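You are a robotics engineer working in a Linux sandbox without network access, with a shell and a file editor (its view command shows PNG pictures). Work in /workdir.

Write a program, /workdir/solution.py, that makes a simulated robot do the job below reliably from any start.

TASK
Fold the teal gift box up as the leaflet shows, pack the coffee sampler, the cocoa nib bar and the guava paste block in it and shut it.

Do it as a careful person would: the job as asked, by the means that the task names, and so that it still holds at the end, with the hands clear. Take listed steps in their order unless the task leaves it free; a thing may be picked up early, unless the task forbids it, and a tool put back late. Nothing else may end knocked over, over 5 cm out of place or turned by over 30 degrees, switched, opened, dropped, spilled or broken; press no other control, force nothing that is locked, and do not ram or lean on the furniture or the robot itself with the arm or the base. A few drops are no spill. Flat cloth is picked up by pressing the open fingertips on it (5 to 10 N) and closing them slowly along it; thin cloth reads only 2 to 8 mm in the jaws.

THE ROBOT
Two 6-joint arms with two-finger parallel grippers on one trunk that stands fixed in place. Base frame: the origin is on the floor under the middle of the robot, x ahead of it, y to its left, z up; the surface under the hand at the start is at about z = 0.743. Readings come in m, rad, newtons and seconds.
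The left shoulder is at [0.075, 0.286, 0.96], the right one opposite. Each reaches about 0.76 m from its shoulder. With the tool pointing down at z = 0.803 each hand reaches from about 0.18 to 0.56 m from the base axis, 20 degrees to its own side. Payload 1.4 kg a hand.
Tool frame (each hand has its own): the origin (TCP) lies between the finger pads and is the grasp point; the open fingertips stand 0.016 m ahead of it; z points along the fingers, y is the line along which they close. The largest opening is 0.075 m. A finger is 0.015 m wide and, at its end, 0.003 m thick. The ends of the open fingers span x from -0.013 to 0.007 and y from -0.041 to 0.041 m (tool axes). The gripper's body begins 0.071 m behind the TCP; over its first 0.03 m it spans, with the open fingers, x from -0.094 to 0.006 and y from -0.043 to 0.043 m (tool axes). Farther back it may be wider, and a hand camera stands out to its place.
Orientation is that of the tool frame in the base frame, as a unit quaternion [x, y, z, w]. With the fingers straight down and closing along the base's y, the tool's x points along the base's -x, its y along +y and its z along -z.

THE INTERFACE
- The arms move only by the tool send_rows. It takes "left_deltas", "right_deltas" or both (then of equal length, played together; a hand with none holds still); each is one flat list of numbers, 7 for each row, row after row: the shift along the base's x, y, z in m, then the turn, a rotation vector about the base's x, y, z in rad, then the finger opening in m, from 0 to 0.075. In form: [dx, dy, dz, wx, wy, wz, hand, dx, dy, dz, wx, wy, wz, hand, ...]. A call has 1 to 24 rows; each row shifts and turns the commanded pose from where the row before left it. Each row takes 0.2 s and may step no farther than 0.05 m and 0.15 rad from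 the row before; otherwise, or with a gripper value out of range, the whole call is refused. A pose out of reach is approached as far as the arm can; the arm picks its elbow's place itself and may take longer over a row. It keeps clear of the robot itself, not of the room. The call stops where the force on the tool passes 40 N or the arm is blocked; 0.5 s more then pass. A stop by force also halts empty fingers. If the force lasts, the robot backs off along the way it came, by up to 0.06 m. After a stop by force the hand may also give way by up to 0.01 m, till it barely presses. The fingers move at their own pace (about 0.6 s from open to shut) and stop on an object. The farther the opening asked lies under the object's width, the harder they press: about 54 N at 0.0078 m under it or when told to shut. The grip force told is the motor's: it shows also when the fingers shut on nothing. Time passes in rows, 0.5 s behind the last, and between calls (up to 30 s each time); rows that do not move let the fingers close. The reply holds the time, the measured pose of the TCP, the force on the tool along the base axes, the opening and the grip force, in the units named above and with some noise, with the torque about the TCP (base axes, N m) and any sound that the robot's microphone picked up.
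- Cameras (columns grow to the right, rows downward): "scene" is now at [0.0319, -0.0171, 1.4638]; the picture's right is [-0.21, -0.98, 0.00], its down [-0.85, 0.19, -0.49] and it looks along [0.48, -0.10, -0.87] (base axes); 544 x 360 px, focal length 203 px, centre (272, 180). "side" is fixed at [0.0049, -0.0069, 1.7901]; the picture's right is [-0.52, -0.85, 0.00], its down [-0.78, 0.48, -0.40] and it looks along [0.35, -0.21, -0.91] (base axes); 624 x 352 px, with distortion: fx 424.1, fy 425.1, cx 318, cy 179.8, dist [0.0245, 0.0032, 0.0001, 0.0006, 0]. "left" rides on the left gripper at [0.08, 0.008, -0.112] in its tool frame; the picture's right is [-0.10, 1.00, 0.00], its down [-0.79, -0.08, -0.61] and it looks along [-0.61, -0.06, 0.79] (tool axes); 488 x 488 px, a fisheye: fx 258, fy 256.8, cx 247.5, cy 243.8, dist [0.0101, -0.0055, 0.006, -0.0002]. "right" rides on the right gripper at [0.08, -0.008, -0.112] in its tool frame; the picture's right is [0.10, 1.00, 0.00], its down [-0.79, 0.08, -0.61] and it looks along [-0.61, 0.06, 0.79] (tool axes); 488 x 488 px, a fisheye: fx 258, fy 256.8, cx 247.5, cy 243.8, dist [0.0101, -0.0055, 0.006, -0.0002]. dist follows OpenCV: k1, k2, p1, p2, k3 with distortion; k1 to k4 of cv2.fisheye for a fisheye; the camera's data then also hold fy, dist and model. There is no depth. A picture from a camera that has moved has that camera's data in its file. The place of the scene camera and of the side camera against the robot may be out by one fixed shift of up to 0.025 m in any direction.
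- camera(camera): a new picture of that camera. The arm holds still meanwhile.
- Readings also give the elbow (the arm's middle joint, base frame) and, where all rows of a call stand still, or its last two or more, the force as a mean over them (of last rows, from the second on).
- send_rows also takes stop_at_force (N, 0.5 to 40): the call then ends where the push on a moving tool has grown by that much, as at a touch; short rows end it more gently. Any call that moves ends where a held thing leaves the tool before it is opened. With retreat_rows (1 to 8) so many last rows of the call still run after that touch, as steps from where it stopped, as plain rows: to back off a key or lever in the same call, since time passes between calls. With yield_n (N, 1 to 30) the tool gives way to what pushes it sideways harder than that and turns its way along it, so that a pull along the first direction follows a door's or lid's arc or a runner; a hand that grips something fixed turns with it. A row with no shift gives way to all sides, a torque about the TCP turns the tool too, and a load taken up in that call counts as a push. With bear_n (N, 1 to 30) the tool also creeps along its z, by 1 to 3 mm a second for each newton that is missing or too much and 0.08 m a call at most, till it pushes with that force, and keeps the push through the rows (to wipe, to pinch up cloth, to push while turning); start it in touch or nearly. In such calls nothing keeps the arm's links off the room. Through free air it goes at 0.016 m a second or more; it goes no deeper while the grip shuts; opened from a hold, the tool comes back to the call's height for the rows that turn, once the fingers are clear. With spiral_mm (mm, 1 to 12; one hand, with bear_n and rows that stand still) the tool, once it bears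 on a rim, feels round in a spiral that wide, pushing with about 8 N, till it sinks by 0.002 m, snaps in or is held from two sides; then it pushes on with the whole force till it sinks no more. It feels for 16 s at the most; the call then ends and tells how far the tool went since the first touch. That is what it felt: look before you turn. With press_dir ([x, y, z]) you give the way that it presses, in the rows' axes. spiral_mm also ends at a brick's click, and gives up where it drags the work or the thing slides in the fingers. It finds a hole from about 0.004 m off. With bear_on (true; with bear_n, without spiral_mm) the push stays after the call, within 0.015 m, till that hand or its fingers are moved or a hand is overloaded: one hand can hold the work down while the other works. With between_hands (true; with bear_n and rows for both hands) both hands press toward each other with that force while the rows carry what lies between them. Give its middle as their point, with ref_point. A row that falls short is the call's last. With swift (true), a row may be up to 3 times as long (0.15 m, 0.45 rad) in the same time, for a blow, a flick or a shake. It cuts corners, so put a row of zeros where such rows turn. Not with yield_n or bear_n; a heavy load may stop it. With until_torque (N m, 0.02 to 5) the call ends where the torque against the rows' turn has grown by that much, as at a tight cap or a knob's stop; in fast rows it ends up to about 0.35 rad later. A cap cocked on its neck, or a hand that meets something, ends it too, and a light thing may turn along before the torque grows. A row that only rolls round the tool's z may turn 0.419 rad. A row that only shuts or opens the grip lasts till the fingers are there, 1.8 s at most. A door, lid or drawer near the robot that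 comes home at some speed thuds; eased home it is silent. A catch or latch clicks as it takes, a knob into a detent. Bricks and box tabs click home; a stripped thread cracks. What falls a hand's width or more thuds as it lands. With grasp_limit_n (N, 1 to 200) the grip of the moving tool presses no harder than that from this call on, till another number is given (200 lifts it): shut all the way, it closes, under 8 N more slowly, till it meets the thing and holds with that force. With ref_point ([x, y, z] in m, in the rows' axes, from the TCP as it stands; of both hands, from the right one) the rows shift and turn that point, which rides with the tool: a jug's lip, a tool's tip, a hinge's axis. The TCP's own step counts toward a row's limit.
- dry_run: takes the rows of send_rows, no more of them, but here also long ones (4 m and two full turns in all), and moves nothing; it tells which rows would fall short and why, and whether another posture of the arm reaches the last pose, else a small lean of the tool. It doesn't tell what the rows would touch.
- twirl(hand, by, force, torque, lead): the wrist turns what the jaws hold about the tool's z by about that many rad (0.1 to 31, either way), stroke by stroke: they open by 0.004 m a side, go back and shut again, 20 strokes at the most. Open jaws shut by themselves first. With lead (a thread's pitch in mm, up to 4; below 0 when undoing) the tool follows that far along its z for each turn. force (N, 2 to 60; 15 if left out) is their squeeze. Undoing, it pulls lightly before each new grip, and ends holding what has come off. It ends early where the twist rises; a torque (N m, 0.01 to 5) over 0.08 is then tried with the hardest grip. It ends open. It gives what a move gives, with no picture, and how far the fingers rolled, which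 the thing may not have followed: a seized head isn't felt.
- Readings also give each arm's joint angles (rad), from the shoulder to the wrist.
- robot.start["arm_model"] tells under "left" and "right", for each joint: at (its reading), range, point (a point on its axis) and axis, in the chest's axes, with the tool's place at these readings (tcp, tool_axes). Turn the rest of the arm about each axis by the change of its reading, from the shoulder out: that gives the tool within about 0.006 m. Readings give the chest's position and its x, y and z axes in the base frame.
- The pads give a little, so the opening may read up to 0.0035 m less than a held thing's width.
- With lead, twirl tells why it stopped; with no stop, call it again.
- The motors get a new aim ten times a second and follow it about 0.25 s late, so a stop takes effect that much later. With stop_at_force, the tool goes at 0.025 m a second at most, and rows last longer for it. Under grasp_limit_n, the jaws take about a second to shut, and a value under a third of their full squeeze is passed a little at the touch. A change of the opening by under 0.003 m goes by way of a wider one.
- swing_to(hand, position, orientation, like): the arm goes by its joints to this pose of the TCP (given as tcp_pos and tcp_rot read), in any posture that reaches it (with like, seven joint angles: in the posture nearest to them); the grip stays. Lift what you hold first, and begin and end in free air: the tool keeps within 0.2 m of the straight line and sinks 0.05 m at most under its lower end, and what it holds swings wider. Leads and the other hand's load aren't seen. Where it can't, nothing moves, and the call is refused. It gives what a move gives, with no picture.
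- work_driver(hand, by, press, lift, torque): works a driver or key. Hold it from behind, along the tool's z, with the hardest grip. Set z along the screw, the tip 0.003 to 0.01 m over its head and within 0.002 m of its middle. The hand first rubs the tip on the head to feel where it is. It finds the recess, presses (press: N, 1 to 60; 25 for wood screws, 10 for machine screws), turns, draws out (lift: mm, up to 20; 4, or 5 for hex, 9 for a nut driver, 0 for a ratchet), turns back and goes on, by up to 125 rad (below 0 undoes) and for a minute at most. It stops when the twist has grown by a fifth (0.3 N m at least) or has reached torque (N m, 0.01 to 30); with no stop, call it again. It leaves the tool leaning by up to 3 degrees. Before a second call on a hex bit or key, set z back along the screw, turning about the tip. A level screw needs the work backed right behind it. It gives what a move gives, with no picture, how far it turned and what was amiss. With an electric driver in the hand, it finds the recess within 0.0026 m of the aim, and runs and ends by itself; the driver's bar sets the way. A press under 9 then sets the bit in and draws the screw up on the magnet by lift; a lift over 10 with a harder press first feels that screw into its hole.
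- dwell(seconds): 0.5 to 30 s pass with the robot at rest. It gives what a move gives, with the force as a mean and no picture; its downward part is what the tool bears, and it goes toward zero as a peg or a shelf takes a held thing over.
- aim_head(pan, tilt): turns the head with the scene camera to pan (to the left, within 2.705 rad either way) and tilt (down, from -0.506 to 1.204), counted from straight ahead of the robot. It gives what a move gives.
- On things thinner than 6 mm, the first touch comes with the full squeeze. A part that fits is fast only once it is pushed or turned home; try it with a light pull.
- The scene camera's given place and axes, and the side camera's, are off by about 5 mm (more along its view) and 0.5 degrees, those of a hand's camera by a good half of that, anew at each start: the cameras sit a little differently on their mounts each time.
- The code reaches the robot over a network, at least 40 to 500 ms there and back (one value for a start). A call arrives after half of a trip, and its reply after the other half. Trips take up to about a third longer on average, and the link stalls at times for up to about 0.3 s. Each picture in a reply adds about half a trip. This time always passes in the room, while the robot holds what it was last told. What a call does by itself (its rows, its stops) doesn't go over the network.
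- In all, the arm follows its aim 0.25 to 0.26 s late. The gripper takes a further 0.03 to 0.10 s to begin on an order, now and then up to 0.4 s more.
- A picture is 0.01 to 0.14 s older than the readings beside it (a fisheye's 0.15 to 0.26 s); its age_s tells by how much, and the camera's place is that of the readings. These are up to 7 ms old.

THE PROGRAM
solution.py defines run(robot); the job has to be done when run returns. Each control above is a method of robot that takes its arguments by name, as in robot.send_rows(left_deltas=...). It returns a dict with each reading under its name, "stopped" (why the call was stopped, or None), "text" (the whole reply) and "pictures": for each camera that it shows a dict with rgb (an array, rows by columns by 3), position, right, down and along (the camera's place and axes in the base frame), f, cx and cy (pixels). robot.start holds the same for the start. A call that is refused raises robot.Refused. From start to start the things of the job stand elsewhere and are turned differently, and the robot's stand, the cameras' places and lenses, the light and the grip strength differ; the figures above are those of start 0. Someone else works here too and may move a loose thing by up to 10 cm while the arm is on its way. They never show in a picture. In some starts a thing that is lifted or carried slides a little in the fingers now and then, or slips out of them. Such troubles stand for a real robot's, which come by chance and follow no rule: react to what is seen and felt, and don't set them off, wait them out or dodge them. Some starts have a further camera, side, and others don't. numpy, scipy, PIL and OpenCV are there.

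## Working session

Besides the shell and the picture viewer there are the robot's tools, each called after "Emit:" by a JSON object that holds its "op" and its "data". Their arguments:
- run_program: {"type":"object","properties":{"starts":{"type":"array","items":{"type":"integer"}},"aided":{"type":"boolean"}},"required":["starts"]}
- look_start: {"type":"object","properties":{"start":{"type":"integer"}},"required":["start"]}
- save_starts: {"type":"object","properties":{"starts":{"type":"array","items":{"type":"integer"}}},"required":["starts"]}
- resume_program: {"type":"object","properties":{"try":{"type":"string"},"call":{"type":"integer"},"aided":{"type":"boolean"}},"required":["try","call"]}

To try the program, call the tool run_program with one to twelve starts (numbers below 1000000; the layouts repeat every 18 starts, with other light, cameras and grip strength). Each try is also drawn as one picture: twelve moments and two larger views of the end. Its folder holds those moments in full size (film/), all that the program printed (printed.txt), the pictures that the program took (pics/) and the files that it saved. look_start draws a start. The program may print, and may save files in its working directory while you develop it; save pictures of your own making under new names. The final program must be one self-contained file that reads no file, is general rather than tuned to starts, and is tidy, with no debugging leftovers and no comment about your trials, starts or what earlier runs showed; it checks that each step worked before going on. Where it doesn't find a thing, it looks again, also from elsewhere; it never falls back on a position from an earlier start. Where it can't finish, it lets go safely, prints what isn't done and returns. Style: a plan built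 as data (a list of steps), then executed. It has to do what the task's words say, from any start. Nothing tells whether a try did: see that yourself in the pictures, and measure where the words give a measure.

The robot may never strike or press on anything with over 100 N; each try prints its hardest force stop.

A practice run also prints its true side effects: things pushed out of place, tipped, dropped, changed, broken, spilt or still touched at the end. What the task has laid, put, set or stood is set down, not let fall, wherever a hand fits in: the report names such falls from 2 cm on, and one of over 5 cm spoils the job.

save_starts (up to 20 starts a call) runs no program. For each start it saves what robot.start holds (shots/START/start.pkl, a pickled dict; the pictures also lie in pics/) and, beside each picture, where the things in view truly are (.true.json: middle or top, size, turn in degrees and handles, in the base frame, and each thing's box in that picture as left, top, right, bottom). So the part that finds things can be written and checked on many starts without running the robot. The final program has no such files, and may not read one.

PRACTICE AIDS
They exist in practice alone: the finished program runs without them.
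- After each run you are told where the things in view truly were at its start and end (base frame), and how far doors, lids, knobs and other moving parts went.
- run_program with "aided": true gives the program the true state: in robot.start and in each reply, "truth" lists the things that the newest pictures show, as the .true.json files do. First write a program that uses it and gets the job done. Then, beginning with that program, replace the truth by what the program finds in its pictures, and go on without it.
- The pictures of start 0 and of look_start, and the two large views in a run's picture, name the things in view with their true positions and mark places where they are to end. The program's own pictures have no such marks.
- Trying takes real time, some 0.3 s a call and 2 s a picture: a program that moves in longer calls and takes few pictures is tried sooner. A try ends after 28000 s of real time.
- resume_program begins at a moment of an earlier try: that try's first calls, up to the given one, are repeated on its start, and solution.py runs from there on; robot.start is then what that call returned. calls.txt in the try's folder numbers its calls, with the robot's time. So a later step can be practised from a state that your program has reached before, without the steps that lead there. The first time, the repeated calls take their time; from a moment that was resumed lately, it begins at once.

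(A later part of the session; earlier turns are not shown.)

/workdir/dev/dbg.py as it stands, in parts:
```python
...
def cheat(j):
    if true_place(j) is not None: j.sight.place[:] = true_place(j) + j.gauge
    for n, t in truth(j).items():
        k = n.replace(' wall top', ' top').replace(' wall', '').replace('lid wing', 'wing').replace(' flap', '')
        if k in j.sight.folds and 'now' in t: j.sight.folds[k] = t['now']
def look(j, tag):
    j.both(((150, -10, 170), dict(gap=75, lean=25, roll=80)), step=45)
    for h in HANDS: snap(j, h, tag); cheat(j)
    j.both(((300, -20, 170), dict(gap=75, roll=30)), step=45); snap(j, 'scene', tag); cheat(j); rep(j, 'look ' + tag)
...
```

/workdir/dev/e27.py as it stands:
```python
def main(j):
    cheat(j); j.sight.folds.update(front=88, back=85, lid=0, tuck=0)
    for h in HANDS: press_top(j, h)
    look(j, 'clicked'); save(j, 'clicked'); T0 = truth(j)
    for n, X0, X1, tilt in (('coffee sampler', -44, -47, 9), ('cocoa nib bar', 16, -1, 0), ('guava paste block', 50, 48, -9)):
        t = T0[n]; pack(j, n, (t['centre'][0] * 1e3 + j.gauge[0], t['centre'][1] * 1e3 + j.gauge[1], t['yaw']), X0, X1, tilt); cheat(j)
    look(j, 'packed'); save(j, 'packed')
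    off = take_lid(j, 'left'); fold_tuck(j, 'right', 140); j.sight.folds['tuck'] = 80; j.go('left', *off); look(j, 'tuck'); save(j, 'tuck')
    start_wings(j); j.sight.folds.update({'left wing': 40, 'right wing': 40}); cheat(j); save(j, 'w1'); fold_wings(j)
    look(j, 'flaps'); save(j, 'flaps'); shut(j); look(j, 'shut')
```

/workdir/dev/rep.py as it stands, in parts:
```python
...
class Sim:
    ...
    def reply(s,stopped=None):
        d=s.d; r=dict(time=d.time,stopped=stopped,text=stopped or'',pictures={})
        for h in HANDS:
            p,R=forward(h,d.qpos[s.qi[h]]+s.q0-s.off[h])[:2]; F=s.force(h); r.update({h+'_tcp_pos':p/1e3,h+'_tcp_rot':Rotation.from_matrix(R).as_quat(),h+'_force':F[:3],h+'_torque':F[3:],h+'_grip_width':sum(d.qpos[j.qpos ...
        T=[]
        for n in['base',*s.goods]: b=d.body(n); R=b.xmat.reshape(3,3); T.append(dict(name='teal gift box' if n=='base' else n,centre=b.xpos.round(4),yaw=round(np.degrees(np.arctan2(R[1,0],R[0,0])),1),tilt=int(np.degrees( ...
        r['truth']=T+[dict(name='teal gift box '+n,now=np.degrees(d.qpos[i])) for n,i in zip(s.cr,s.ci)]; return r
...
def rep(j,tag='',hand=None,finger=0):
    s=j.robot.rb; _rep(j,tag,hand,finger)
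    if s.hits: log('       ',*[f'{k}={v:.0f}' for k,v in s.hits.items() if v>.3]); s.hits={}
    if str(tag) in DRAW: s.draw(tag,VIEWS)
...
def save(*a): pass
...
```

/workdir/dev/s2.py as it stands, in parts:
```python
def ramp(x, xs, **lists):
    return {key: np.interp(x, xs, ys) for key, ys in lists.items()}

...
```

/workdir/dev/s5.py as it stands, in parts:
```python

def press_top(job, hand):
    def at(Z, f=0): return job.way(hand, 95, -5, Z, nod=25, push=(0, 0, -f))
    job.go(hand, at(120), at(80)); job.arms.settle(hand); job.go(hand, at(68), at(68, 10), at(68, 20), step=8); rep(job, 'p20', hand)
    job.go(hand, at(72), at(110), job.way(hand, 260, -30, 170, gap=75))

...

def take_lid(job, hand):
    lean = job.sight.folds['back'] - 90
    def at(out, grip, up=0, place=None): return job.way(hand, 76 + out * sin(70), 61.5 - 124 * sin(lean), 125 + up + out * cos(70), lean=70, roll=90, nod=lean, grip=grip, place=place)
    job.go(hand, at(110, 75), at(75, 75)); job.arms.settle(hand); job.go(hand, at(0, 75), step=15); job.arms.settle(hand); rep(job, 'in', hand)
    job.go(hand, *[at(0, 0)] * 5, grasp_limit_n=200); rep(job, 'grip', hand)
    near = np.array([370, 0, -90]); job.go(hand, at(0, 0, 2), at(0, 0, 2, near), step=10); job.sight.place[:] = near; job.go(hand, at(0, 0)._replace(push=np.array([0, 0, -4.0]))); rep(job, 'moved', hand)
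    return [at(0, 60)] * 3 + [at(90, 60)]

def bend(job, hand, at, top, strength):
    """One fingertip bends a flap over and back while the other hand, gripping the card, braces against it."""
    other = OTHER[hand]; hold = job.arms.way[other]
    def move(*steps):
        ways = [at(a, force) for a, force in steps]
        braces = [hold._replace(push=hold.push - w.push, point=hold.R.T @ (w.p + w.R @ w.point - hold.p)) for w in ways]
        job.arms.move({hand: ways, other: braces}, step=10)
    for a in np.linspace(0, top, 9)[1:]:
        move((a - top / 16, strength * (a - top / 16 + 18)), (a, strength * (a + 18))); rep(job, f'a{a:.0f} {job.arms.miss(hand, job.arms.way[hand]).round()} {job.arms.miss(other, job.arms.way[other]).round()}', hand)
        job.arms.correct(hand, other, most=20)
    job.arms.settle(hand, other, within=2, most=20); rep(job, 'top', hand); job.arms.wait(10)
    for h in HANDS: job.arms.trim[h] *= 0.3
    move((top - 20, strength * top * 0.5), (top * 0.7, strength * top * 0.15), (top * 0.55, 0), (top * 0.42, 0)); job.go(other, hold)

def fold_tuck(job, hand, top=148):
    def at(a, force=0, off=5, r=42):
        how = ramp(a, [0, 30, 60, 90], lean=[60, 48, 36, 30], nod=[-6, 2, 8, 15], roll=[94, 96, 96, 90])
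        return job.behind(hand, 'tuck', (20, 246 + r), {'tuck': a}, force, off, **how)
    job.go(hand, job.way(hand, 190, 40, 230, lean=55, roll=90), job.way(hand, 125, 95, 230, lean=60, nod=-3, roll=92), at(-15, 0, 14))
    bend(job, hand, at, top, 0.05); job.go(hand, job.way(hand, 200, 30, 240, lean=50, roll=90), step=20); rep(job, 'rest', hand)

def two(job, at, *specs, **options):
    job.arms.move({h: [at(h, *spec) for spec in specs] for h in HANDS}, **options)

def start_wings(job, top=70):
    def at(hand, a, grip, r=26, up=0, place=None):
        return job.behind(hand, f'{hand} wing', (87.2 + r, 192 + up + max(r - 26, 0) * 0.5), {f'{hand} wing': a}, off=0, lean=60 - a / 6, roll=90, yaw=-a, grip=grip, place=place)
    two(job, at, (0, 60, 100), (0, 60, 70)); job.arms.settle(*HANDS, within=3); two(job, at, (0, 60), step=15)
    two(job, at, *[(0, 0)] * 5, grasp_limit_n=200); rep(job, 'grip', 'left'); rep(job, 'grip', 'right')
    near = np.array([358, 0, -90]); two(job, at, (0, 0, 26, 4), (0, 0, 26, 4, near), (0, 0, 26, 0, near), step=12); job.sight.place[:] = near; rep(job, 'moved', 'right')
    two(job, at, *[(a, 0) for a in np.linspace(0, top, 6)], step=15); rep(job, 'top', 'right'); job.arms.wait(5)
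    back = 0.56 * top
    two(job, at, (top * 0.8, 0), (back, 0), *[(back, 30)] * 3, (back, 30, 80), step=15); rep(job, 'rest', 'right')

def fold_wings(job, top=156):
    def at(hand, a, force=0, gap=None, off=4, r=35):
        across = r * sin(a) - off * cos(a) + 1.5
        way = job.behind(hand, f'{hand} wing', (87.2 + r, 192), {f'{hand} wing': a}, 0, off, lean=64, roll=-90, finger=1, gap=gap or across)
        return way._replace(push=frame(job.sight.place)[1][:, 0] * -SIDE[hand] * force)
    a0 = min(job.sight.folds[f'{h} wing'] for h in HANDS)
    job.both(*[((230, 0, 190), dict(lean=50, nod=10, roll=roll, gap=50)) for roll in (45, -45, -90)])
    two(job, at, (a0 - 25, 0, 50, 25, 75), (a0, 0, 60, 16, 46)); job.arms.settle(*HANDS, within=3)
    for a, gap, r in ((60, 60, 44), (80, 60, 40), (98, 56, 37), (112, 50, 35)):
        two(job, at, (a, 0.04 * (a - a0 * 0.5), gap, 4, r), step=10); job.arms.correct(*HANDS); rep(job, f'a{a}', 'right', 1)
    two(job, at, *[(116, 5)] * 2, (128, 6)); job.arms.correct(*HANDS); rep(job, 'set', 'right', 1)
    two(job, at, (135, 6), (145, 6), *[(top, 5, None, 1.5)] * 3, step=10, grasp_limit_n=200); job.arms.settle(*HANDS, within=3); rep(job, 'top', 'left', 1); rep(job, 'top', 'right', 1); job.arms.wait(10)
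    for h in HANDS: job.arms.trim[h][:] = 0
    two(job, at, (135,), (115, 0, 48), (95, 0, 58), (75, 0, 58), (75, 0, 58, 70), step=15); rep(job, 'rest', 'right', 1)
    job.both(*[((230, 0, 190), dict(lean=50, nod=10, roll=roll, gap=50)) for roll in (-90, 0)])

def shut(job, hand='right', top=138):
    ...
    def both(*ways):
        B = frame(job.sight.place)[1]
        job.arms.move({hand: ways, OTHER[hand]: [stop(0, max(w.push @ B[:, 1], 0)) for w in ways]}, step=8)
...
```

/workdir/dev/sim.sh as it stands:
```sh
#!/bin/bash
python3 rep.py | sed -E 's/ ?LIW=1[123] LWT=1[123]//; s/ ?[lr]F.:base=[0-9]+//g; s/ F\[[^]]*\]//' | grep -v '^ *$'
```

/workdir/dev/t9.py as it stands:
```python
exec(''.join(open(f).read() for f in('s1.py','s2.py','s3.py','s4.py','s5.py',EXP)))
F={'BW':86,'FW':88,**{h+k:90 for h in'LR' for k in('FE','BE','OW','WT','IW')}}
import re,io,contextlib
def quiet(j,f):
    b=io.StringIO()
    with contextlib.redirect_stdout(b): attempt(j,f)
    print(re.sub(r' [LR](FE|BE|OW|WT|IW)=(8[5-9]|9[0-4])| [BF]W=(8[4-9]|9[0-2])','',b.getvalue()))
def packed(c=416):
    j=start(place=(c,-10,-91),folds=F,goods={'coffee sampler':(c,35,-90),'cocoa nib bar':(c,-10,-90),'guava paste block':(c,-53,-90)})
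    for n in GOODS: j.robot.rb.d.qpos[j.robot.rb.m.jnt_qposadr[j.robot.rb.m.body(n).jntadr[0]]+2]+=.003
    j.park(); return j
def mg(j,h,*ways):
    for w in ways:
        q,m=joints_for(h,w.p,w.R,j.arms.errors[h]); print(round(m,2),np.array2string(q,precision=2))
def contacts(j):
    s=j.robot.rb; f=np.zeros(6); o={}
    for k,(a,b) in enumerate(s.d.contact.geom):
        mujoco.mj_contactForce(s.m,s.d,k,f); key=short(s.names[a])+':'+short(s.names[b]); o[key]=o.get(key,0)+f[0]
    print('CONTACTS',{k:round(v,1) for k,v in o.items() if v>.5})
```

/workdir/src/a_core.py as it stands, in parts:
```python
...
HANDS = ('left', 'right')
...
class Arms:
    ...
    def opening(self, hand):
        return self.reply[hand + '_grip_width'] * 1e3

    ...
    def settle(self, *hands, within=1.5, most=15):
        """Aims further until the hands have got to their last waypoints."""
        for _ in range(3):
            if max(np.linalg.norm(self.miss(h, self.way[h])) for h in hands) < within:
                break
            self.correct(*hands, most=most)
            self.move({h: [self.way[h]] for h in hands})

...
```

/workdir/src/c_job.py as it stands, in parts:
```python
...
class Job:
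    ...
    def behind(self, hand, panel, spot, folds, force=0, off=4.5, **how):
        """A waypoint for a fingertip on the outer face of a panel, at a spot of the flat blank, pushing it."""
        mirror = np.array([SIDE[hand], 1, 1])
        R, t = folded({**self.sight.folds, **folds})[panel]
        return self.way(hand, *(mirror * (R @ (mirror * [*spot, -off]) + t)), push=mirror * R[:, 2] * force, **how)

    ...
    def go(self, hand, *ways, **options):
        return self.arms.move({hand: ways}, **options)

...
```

View /workdir/pics/a.png

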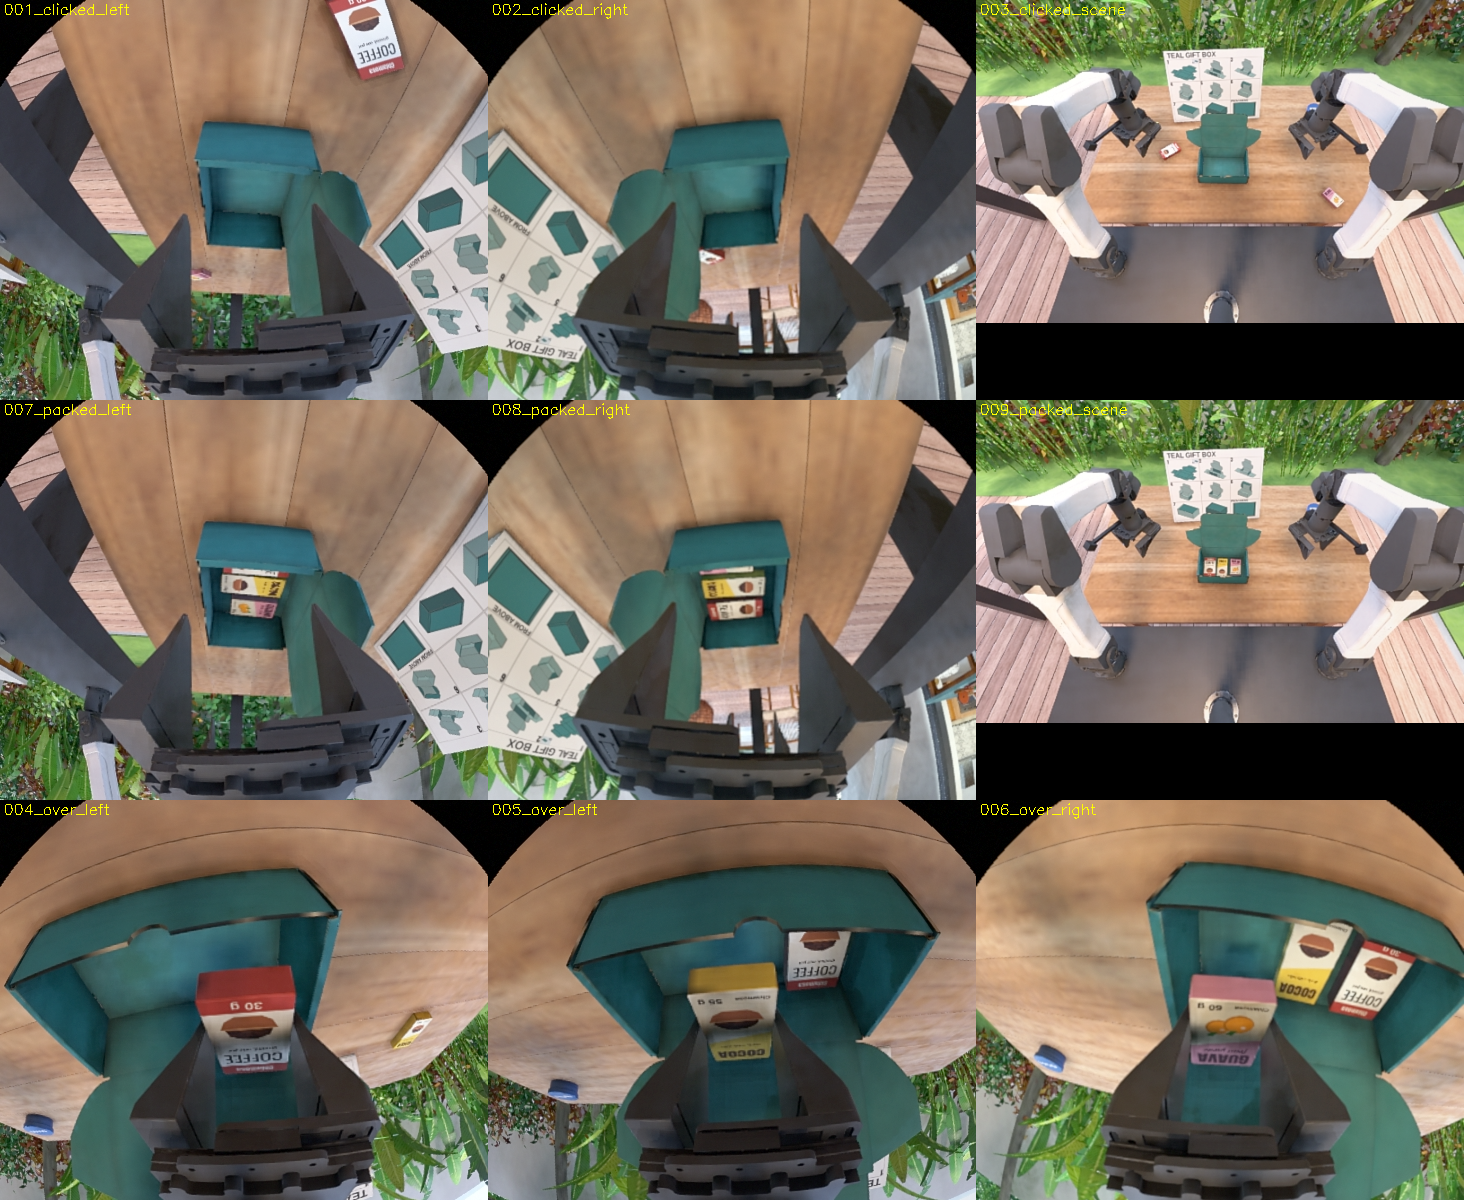

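```bash
cd /workdir/dev; python3 - <<'E'
s=open('s5.py').read()
i=s.index('def press_top'); k=s.index('SIZES =')
s=s[:i]+'''def clicked(job): return 'click' in job.arms.reply['text']
def press_top(job, hand):
    def at(Z, f=0): return job.way(hand, 92, -12, Z, roll=90, lean=4, nod=8, push=(0, 0, -f))
    job.go(hand, at(120), at(84)); job.arms.settle(hand); job.go(hand, at(69), at(69, 8), step=8); rep(job, 'p8', hand)
    for f in (16, 26): job.go(hand, at(69, f), at(69, f)); rep(job, f'p{f}', hand)
    job.go(hand, at(74), at(110), job.way(hand, 260, -30, 170, gap=75))
def squeeze(job, hand, palm=True):
    def at(Z, grip, f=0, up=0): return job.way(hand, 94.5, 18 - up * 0.7, Z + up, nod=45, grip=grip, push=(0, 0, -f))
    job.go(hand, at(32, 40, up=80), at(32, 40, up=50)); job.arms.settle(hand); job.go(hand, at(32, 40), step=12)
    job.go(hand, *[at(32, 0)] * 5, grasp_limit_n=200); rep(job, 'squeezed', hand); g = job.arms.opening(hand)
    if palm:
        job.go(hand, *[at(32, g + 3)] * 4); rep(job, 'eased', hand)
        for f in (0, 10, 20, 28):
            job.go(hand, at(16, g + 3, f), at(16, g + 3, f), step=8); rep(job, f'palm{f}', hand)
        job.go(hand, at(24, g + 3))
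    job.go(hand, *[at(30, 26)] * 3, at(30, 26, up=80), step=15); rep(job, 'out', hand)

'''+s[k:]
i=s.index('def take_lid'); k=s.index('def bend')
s=s[:i]+'''def flip(job, hands, *rolls):
    job.arms.move({h: [job.way(h, 240, 0, 200, lean=50, nod=10, roll=roll, gap=75) for roll in rolls] for h in hands}, step=45)
def take_lid(job, hand):
    def at(out, grip, press=0):
        way = job.behind(hand, 'lid', (54, 218), {}, off=0, lean=66, roll=-90, nod=job.sight.folds['back'] - 90, grip=grip)
        return way._replace(p=way.p - way.R[:, 2] * out, push=np.array([0, 0, -press]))
    flip(job, [hand], 0, -90)
    job.go(hand, at(120, 75), at(90, 75)); job.arms.settle(hand); job.go(hand, at(0, 75), step=15); job.arms.settle(hand); rep(job, 'in', hand)
    job.go(hand, *[at(0, 0)] * 5, at(0, 0, 3), grasp_limit_n=200); rep(job, 'grip', hand)
    return [at(0, 40)] * 3 + [at(110, 40)]

'''+s[k:]
s=s.replace("def at(a, force=0, off=5, r=42):\n        how = ramp(a, [0, 30, 60, 90]","def at(a, force=0, off=5, r=44):\n        how = ramp(a, [0, 30, 60, 90]")
s=s.replace("lean=60 - a / 6, roll=90, yaw=-a","lean=60 - a / 6, roll=-90, yaw=-a")
s=s.replace("    job.both(*[((230, 0, 190), dict(lean=50, nod=10, roll=roll, gap=50)) for roll in (45, -45, -90)])\n","")
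s=s.replace("    job.both(*[((230, 0, 190), dict(lean=50, nod=10, roll=roll, gap=50)) for roll in (-90, 0)])","    flip(job, HANDS, -90, 0)")
s=s.replace("    two(job, at, (0, 60, 100), (0, 60, 70));","    flip(job, ['right'], 0, -90); two(job, at, (0, 60, 100), (0, 60, 70));")
open('s5.py','w').write(s)
open('e27.py','w').write('''def lid_work(j):
    off = take_lid(j, 'left'); fold_tuck(j, 'right', 130); j.sight.folds['tuck'] = 76; j.go('left', *off); cheat(j); save(j, 'tuck')
    start_wings(j); j.sight.folds.update({'left wing': 40, 'right wing': 40}); cheat(j); save(j, 'w1'); fold_wings(j)
    look(j, 'flaps'); save(j, 'flaps'); shut(j); look(j, 'shut')
def main(j):
    cheat(j); j.sight.folds.update(front=88, back=84, lid=0, tuck=0)
    squeeze(j, 'right'); cheat(j); press_top(j, 'right'); cheat(j)
    squeeze(j, 'left', False); cheat(j); press_top(j, 'left')
    look(j, 'clicked'); save(j, 'clicked'); lid_work(j)
''')
E
cat > /tmp/a.in <<'EOF'
EXP='e27.py'; exec(open('t9.py').read())
j=packed(416); j.sight.folds.update(front=88, back=86, lid=0, tuck=0)
quiet(j, lid_work)
EOF
cat > /tmp/b.in <<'EOF'
EXP='e27.py'; exec(open('t9.py').read())
j=packed(416)
quiet(j, lambda j:(squeeze(j,'right'),press_top(j,'right')))
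EOF
./sim.sh </tmp/a.in >/tmp/a.out & ./sim.sh </tmp/b.in >/tmp/b.out; wait; cat /tmp/b.out /tmp/a.out
```

```text
4 squeezed r[94 18 32] g10 box[417  -9 -90]
        rF+:ROW=10 rF+2:ROW=10 rF-:RIW=9 rF-2:RIW=9
5 eased r[94 18 32] g13 box[418  -9 -90]
        rF+:ROW=9 rF+2:ROW=9 rF-:RIW=9 rF-2:RIW=9
6 palm0 r[94 18 16] g13 box[418  -8 -90]
7 palm10 r[94 16 14] g13 box[418  -8 -90]
        rpalm:RWT=17
8 palm20 r[93 15 13] g13 box[418  -8 -90]
        rpalm:RWT=28
9 palm28 r[92 14 12] g13 box[418  -8 -90]
        rpalm:RWT=36 rF+:ROW=0
11 out r[ 94 -38 110] g26 box[417 -10 -90]
        rpalm:RWT=36 rF+:ROW=1 rF-3:RIW=1 rF-2:RIW=0 rF-:RIW=1
13 p8 r[ 93 -14  68] g-3 box[419  -9 -89]
        rF+:RWT=10
14 p16 r[ 93 -14  68] g-3 box[419  -9 -89]
        rF+:RWT=18
15 p26 r[ 94 -14  68] g-3 box[419  -9 -89]
        rF+:RWT=28
6 in l[ 54  72 158] g75 box[418  -8 -89]
7 grip l[ 54  73 157] g3 box[413  -7 -90] lid=2
        lF+:lid=5 lF-:lid=32 lF+:LLW=48 lF+2:LLW=3 lF+3:LLW=31 lF-:LLW=35 lF-2:LLW=4 lF-3:LLW=4
9 a16 [ 1.  0. -1.] [-1.  0.  0.] r[ 20  69 230] g-3 box[413  -7 -90] lid=2 TF=16
        lF+:lid=8 lF-:lid=4 lF+:LLW=2 lF+2:LLW=2 lF+3:LLW=2 lF-:LLW=2 lF-2:LLW=2 lF-3:LLW=2 rF-2:TF=0 rF-:TF=2 rF+:TF=1
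10 a32 [-3. -0. -2.] [0. 0. 0.] r[ 20  61 228] g-3 box[413  -7 -91] TF=26
        lF+:lid=9 lF-:lid=4 rF-:TF=1 rF+:TF=3 lF+:LLW=1 lF+2:LLW=2 lF+3:LLW=2 lF-:LLW=3 lF-2:LLW=2 lF-3:LLW=1
11 a49 [-1. -1. -1.] [2. 0. 0.] r[ 19  48 222] g-3 box[413  -7 -91] TF=44
        lF+:lid=9 lF-:lid=4 rF+:TF=4 lF+2:LLW=1 lF+3:LLW=3 lF-:LLW=3 lF-2:LLW=3 lF-3:LLW=2 lF+:LLW=1
12 a65 [-3. -1. -2.] [1. 0. 1.] r[ 19  42 213] g-3 box[414  -7 -91] lid=3 TF=60
        lF+:lid=9 lF-:lid=4 rF+:TF=5 lF+2:LLW=1 lF+3:LLW=3 lF-:LLW=3 lF-2:LLW=3 lF-3:LLW=1
13 a81 [-4. -1. -3.] [ 1. -0.  1.] r[ 19  36 203] g-3 box[414  -6 -91] lid=3 TF=75
        lF+:lid=9 lF-:lid=4 rF+:TF=6 lF+2:LLW=2 lF+3:LLW=4 lF-:LLW=3 lF-2:LLW=4 lF-3:LLW=2 lF+:LLW=0
14 a98 [-4. -1. -1.] [ 0. -0.  1.] r[ 19  34 189] g-3 box[414  -6 -91] lid=3 TF=95
        lF+:lid=6 lF-:lid=4 rF+:TF=7 lF+:LLW=2 lF+2:LLW=3 lF+3:LLW=4 lF-:LLW=3 lF-2:LLW=4 lF-3:LLW=3
15 a114 [-4. -1. -6.] [ 0. -0.  1.] r[ 19  35 181] g-3 box[414  -6 -91] lid=2 TF=107
        lF+:lid=5 lF-:lid=6 rF+:TF=8 lF+:LLW=3 lF+2:LLW=3 lF+3:LLW=4 lF-:LLW=2 lF-2:LLW=4 lF-3:LLW=3
16 a130 [ -4.  -1. -13.] [-3. -0.  0.] r[ 19  39 177] g-3 box[415  -7 -91] lid=2 TF=114
        lF+:lid=7 lF-:lid=14 rF+:TF=8 lF+:LLW=5 lF+2:LLW=5 lF+3:LLW=4 lF-:LLW=2 lF-2:LLW=5 lF-3:LLW=4 rF-:TF=7 lF+:TF=10
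19 top r[ 18  37 176] g-3 box[416  -7 -90] lid=4 TF=115
        lF+:lid=31 lF-:lid=20 lF+:TF=18 rF-:TF=9 rF+:TF=6 lF+:LLW=5 lF+2:LLW=5 lF+3:LLW=5 lF-:LLW=4 lF-2:LLW=5 lF-3:LLW=5
23 rest r[200  29 239] g-3 box[417  -6 -91] lid=2 TF=68
        lF+:lid=7 lF-:lid=11 lF+:TF=16 rF-:TF=9 rF+:TF=6 lF+:LLW=4 lF+2:LLW=4 lF+3:LLW=4 lF-:LLW=3 lF-2:LLW=5 lF-3:LLW=4
29 grip l[113  71 132] g3 box[424  -4 -90] lid=2 TF=68
        lF+:lid=4 lF-:lid=4 lF+:LLW=30 lF+2:LLW=2 lF+3:LLW=2 lF-:LLW=21 lF-2:LLW=2 lF-3:LLW=2 lpalm:LLW=1 rF-:RLW=26 rF+:RLW=15
29 grip r[114  71 132] g3 box[424  -4 -90] lid=2 TF=68
30 moved r[113  73 132] g3 box[369   2 -90] TF=68
        rF-:RLW=25 rF+:RLW=14 lF+:LLW=31 lF-:LLW=13
unreachable [(4, array([419., 124., 886.]), [0.05, 0.43, 2.27, 0.01, 0.63, 2.09]), (5, array([417., 123., 886.]), [0.07, 0.37, 2.37, -0.13, 0.69, 2.23])] 17
TROUBLE the left hand cannot reach 356
30 trouble  box[369   2 -90] TF=68
```

```bash
cd /workdir/dev; python3 - <<'E'
s=open('s5.py').read()
s=s.replace("lean=60 - a / 6, roll=-90, yaw=-a","lean=60 - a / 6, roll=90, yaw=-a").replace("flip(job, ['right'], 0, -90); two(job, at, (0, 60, 100)","flip(job, ['left'], -90, 0, 90); two(job, at, (0, 60, 100)")
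s=s.replace("    two(job, at, (a0 - 25, 0, 50, 25, 75)","    flip(job, HANDS, 90, 0, -90); two(job, at, (a0 - 25, 0, 50, 25, 75)")
s=s.replace("'lid', (54, 218), {}, off=0, lean=66","'lid', (58, 206), {}, off=0, lean=68")
open('s5.py','w').write(s)
E
./sim.sh </tmp/a.in | tail -n +15 | cut -c1-170
```

```text
        lF+:lid=25 lF-:lid=27 rF+:TF=7 lF+:LLW=3 lF+2:LLW=5 lF+3:LLW=5 lF-:LLW=5 lF-2:LLW=7 lF-3:LLW=3 lpalm:LLW=1
15 a114 [-4. -1. -5.] [-0. -0.  0.] r[ 19  35 181] g-3 box[416  -7 -91] lid=3 TF=107
        lF+:lid=3 lF-:lid=3 rF+:TF=8 lF+:LLW=4 lF+2:LLW=5 lF+3:LLW=5 lF-:LLW=4 lF-2:LLW=7 lF-3:LLW=4
16 a130 [-4. -1. -8.] [-2.  0. -0.] r[ 19  40 172] g-3 box[415  -7 -91] lid=3 TF=122
        lF+:lid=18 lF-:lid=33 rF+:TF=8 lF+:LLW=9 lF+2:LLW=6 lF+3:LLW=5 lF-:LLW=4 lF-2:LLW=7 lF-3:LLW=4 rF-:TF=10
19 top r[ 19  39 167] g-3 box[416  -7 -91] lid=2 TF=129
        lF+:lid=7 lF-:lid=15 rF-:TF=10 lF+:LLW=5 lF+2:LLW=5 lF+3:LLW=5 lF-:LLW=3 lF-2:LLW=7 lF-3:LLW=4
23 rest r[200  29 239] g-3 box[416  -8 -91] TF=76
        lF+:lid=8 lF-:lid=12 rF-:TF=8 lF+:LLW=4 lF+2:LLW=5 lF+3:LLW=5 lF-:LLW=4 lF-2:LLW=7 lF-3:LLW=4 rF+:TF=4
29 grip l[113  71 132] g3 box[423  -6 -91] lid=2 TF=76
        lF+:lid=4 lF-:lid=3 lF+:LLW=66 lF+2:LLW=2 lF+3:LLW=2 lF-:LLW=67 lF-2:LLW=3 lF-3:LLW=2 rF-:RLW=33 rF+:RLW=23
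29 grip r[114  71 131] g3 box[423  -6 -91] lid=2 TF=76
30 moved r[114  76 131] g3 box[371   2 -90] lid=2 TF=76
        rF-:RLW=19 rF+:RLW=14 lF+:LLW=21 lF-:LLW=19
31 top r[ 96  47 133] g3 box[360   0 -88] LLW=70 lid=-3 RLW=73 TF=76
        rF-:RLW=37 rF+:RLW=47 lF+:LLW=22 lF-:LLW=26
33 rest r[149  22 162] g30 box[361  -1 -87] LLW=39 RLW=41 TF=76
        rF-:RLW=19 rF+:RLW=19 lF+:LLW=22 lF-:LLW=20
37 a60 r[112  34 134] g60 box[364   0 -86] LLW=49 lid=3 RLW=51 TF=76
        lF+:LLW=1 rF+:RLW=1
38 a80 r[100  32 135] g60 box[364   0 -86] LLW=75 lid=4 RLW=72 TF=76
        rF+:RLW=3 lF+:LLW=5
39 a98 r[ 88  33 135] g56 box[364  -1 -85] LLW=97 lid=5 RLW=96 TF=76
        rF+:RLW=6 lF+:LLW=7
40 a112 r[ 79  37 135] g50 box[363  -4 -85] LLW=112 lid=6 RLW=114 TF=76
        rF+:RLW=7 lF+:LLW=8
41 set r[ 67  40 135] g32 box[364  -4 -86] LLW=128 lid=5 RLW=132 TF=76
        rF+:RLW=9 lF+:LLW=9 rF-:lid=2 lF-:lid=2
45 top l[ 52  52 133] g19 box[370   4 -87] LLW=160 RLW=155 TF=76
        lF-:lid=10 rF-:lid=18 rF+:RLW=16 lF+:LLW=9 lF-2:lid=10
45 top r[ 51  51 134] g19 box[370   4 -87] LLW=160 RLW=155 TF=76
47 rest r[164  55 133] g58 box[375  17 -86] LLW=94 RLW=91 TF=76
        lF-:lid=5 rF-:lid=6 rF+:RLW=7 lF+:LLW=7
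50 look flaps  box[377  18 -85] LLW=94 RLW=91 TF=76
unreachable [(18, array([442.,   1., 968.]), [0.47, 1.12, 0.24, 1.74, 0.77, -1.02]), (19, array([442.,   1., 968.]), [0.47, 1.12, 0.24, 1.74, 0.77, -1.02])] 23
TROUBLE the right hand cannot reach 357
50 trouble  box[377  18 -85] LLW=94 RLW=91 TF=76
```

```bash
cd /workdir; ls; ls dev src; cat dev/mk.sh dev/lg.sh dev/sim.sh; wc -l src/*.py dev/s?.py dev/e27.py
```

```text
__pycache__
dev
geo.py
pics
runs
shots
solution.py
src
start0
summ.py
dev:
calib.py
cam.py
dbg.py
e1.py
e10.py
e11.py
e12.py
e13.py
e14.py
e15.py
e16.py
e17.py
e18.py
e19.py
e2.py
e20.py
e21.py
e22.py
e23.py
e24.py
e25.py
e26.py
e27.py
e3.py
e4.py
e5.py
e6.py
e7.py
e8.py
e9.py
env.py
fing.py
fitk.py
flat.py
fr.py
kin.py
lg.sh
lib0.py
lib1.py
lib2.py
mk.sh
rect.py
rep.py
s1.py
s2.py
s3.py
s4.py
s5.py
sets.pkl
sim.sh
stub.py
t1.py
t2.py
t3.py
t9.py
top.py
v.py

src:
a_core.py
b_see.py
c_job.py
d_steps.py
#!/bin/bash
# mk.sh exp.py [RUN STATE]
cd /workdir/dev; cat ../src/[a-e]_*.py dbg.py s1.py s2.py s3.py s4.py s5.py $1 > ../solution.py
[ -n "$2" ] && python3 -c "
import base64,zlib,glob,pickle
b=open(glob.glob('/workdir/runs/$2*/state_$3.pkl')[0],'rb').read(); print('call',pickle.loads(b)['n'])
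open('../solution.py','a').write('\nSTATE=%r\n'%base64.b64encode(zlib.compress(b)))"
python3 -m py_compile ../solution.py
#!/bin/bash
d=$(ls -d /workdir/runs/* | tail -1); sed -E 's/ [LR][BF]E=(8[789]|9[012])\b//g; s/ RLW=-10//; s/ [LR]OW=90//g; s/ [LR]IW=1[678]\b//g' $d/log.txt | cut -c1-${1:-200}
#!/bin/bash
python3 rep.py | sed -E 's/ ?LIW=1[123] LWT=1[123]//; s/ ?[lr]F.:base=[0-9]+//g; s/ F\[[^]]*\]//' | grep -v '^ *$'
  249 src/a_core.py
  206 src/b_see.py
   60 src/c_job.py
   21 src/d_steps.py
   50 dev/s1.py
   56 dev/s2.py
   77 dev/s3.py
   42 dev/s4.py
  128 dev/s5.py
    9 dev/e27.py
  898 total
```

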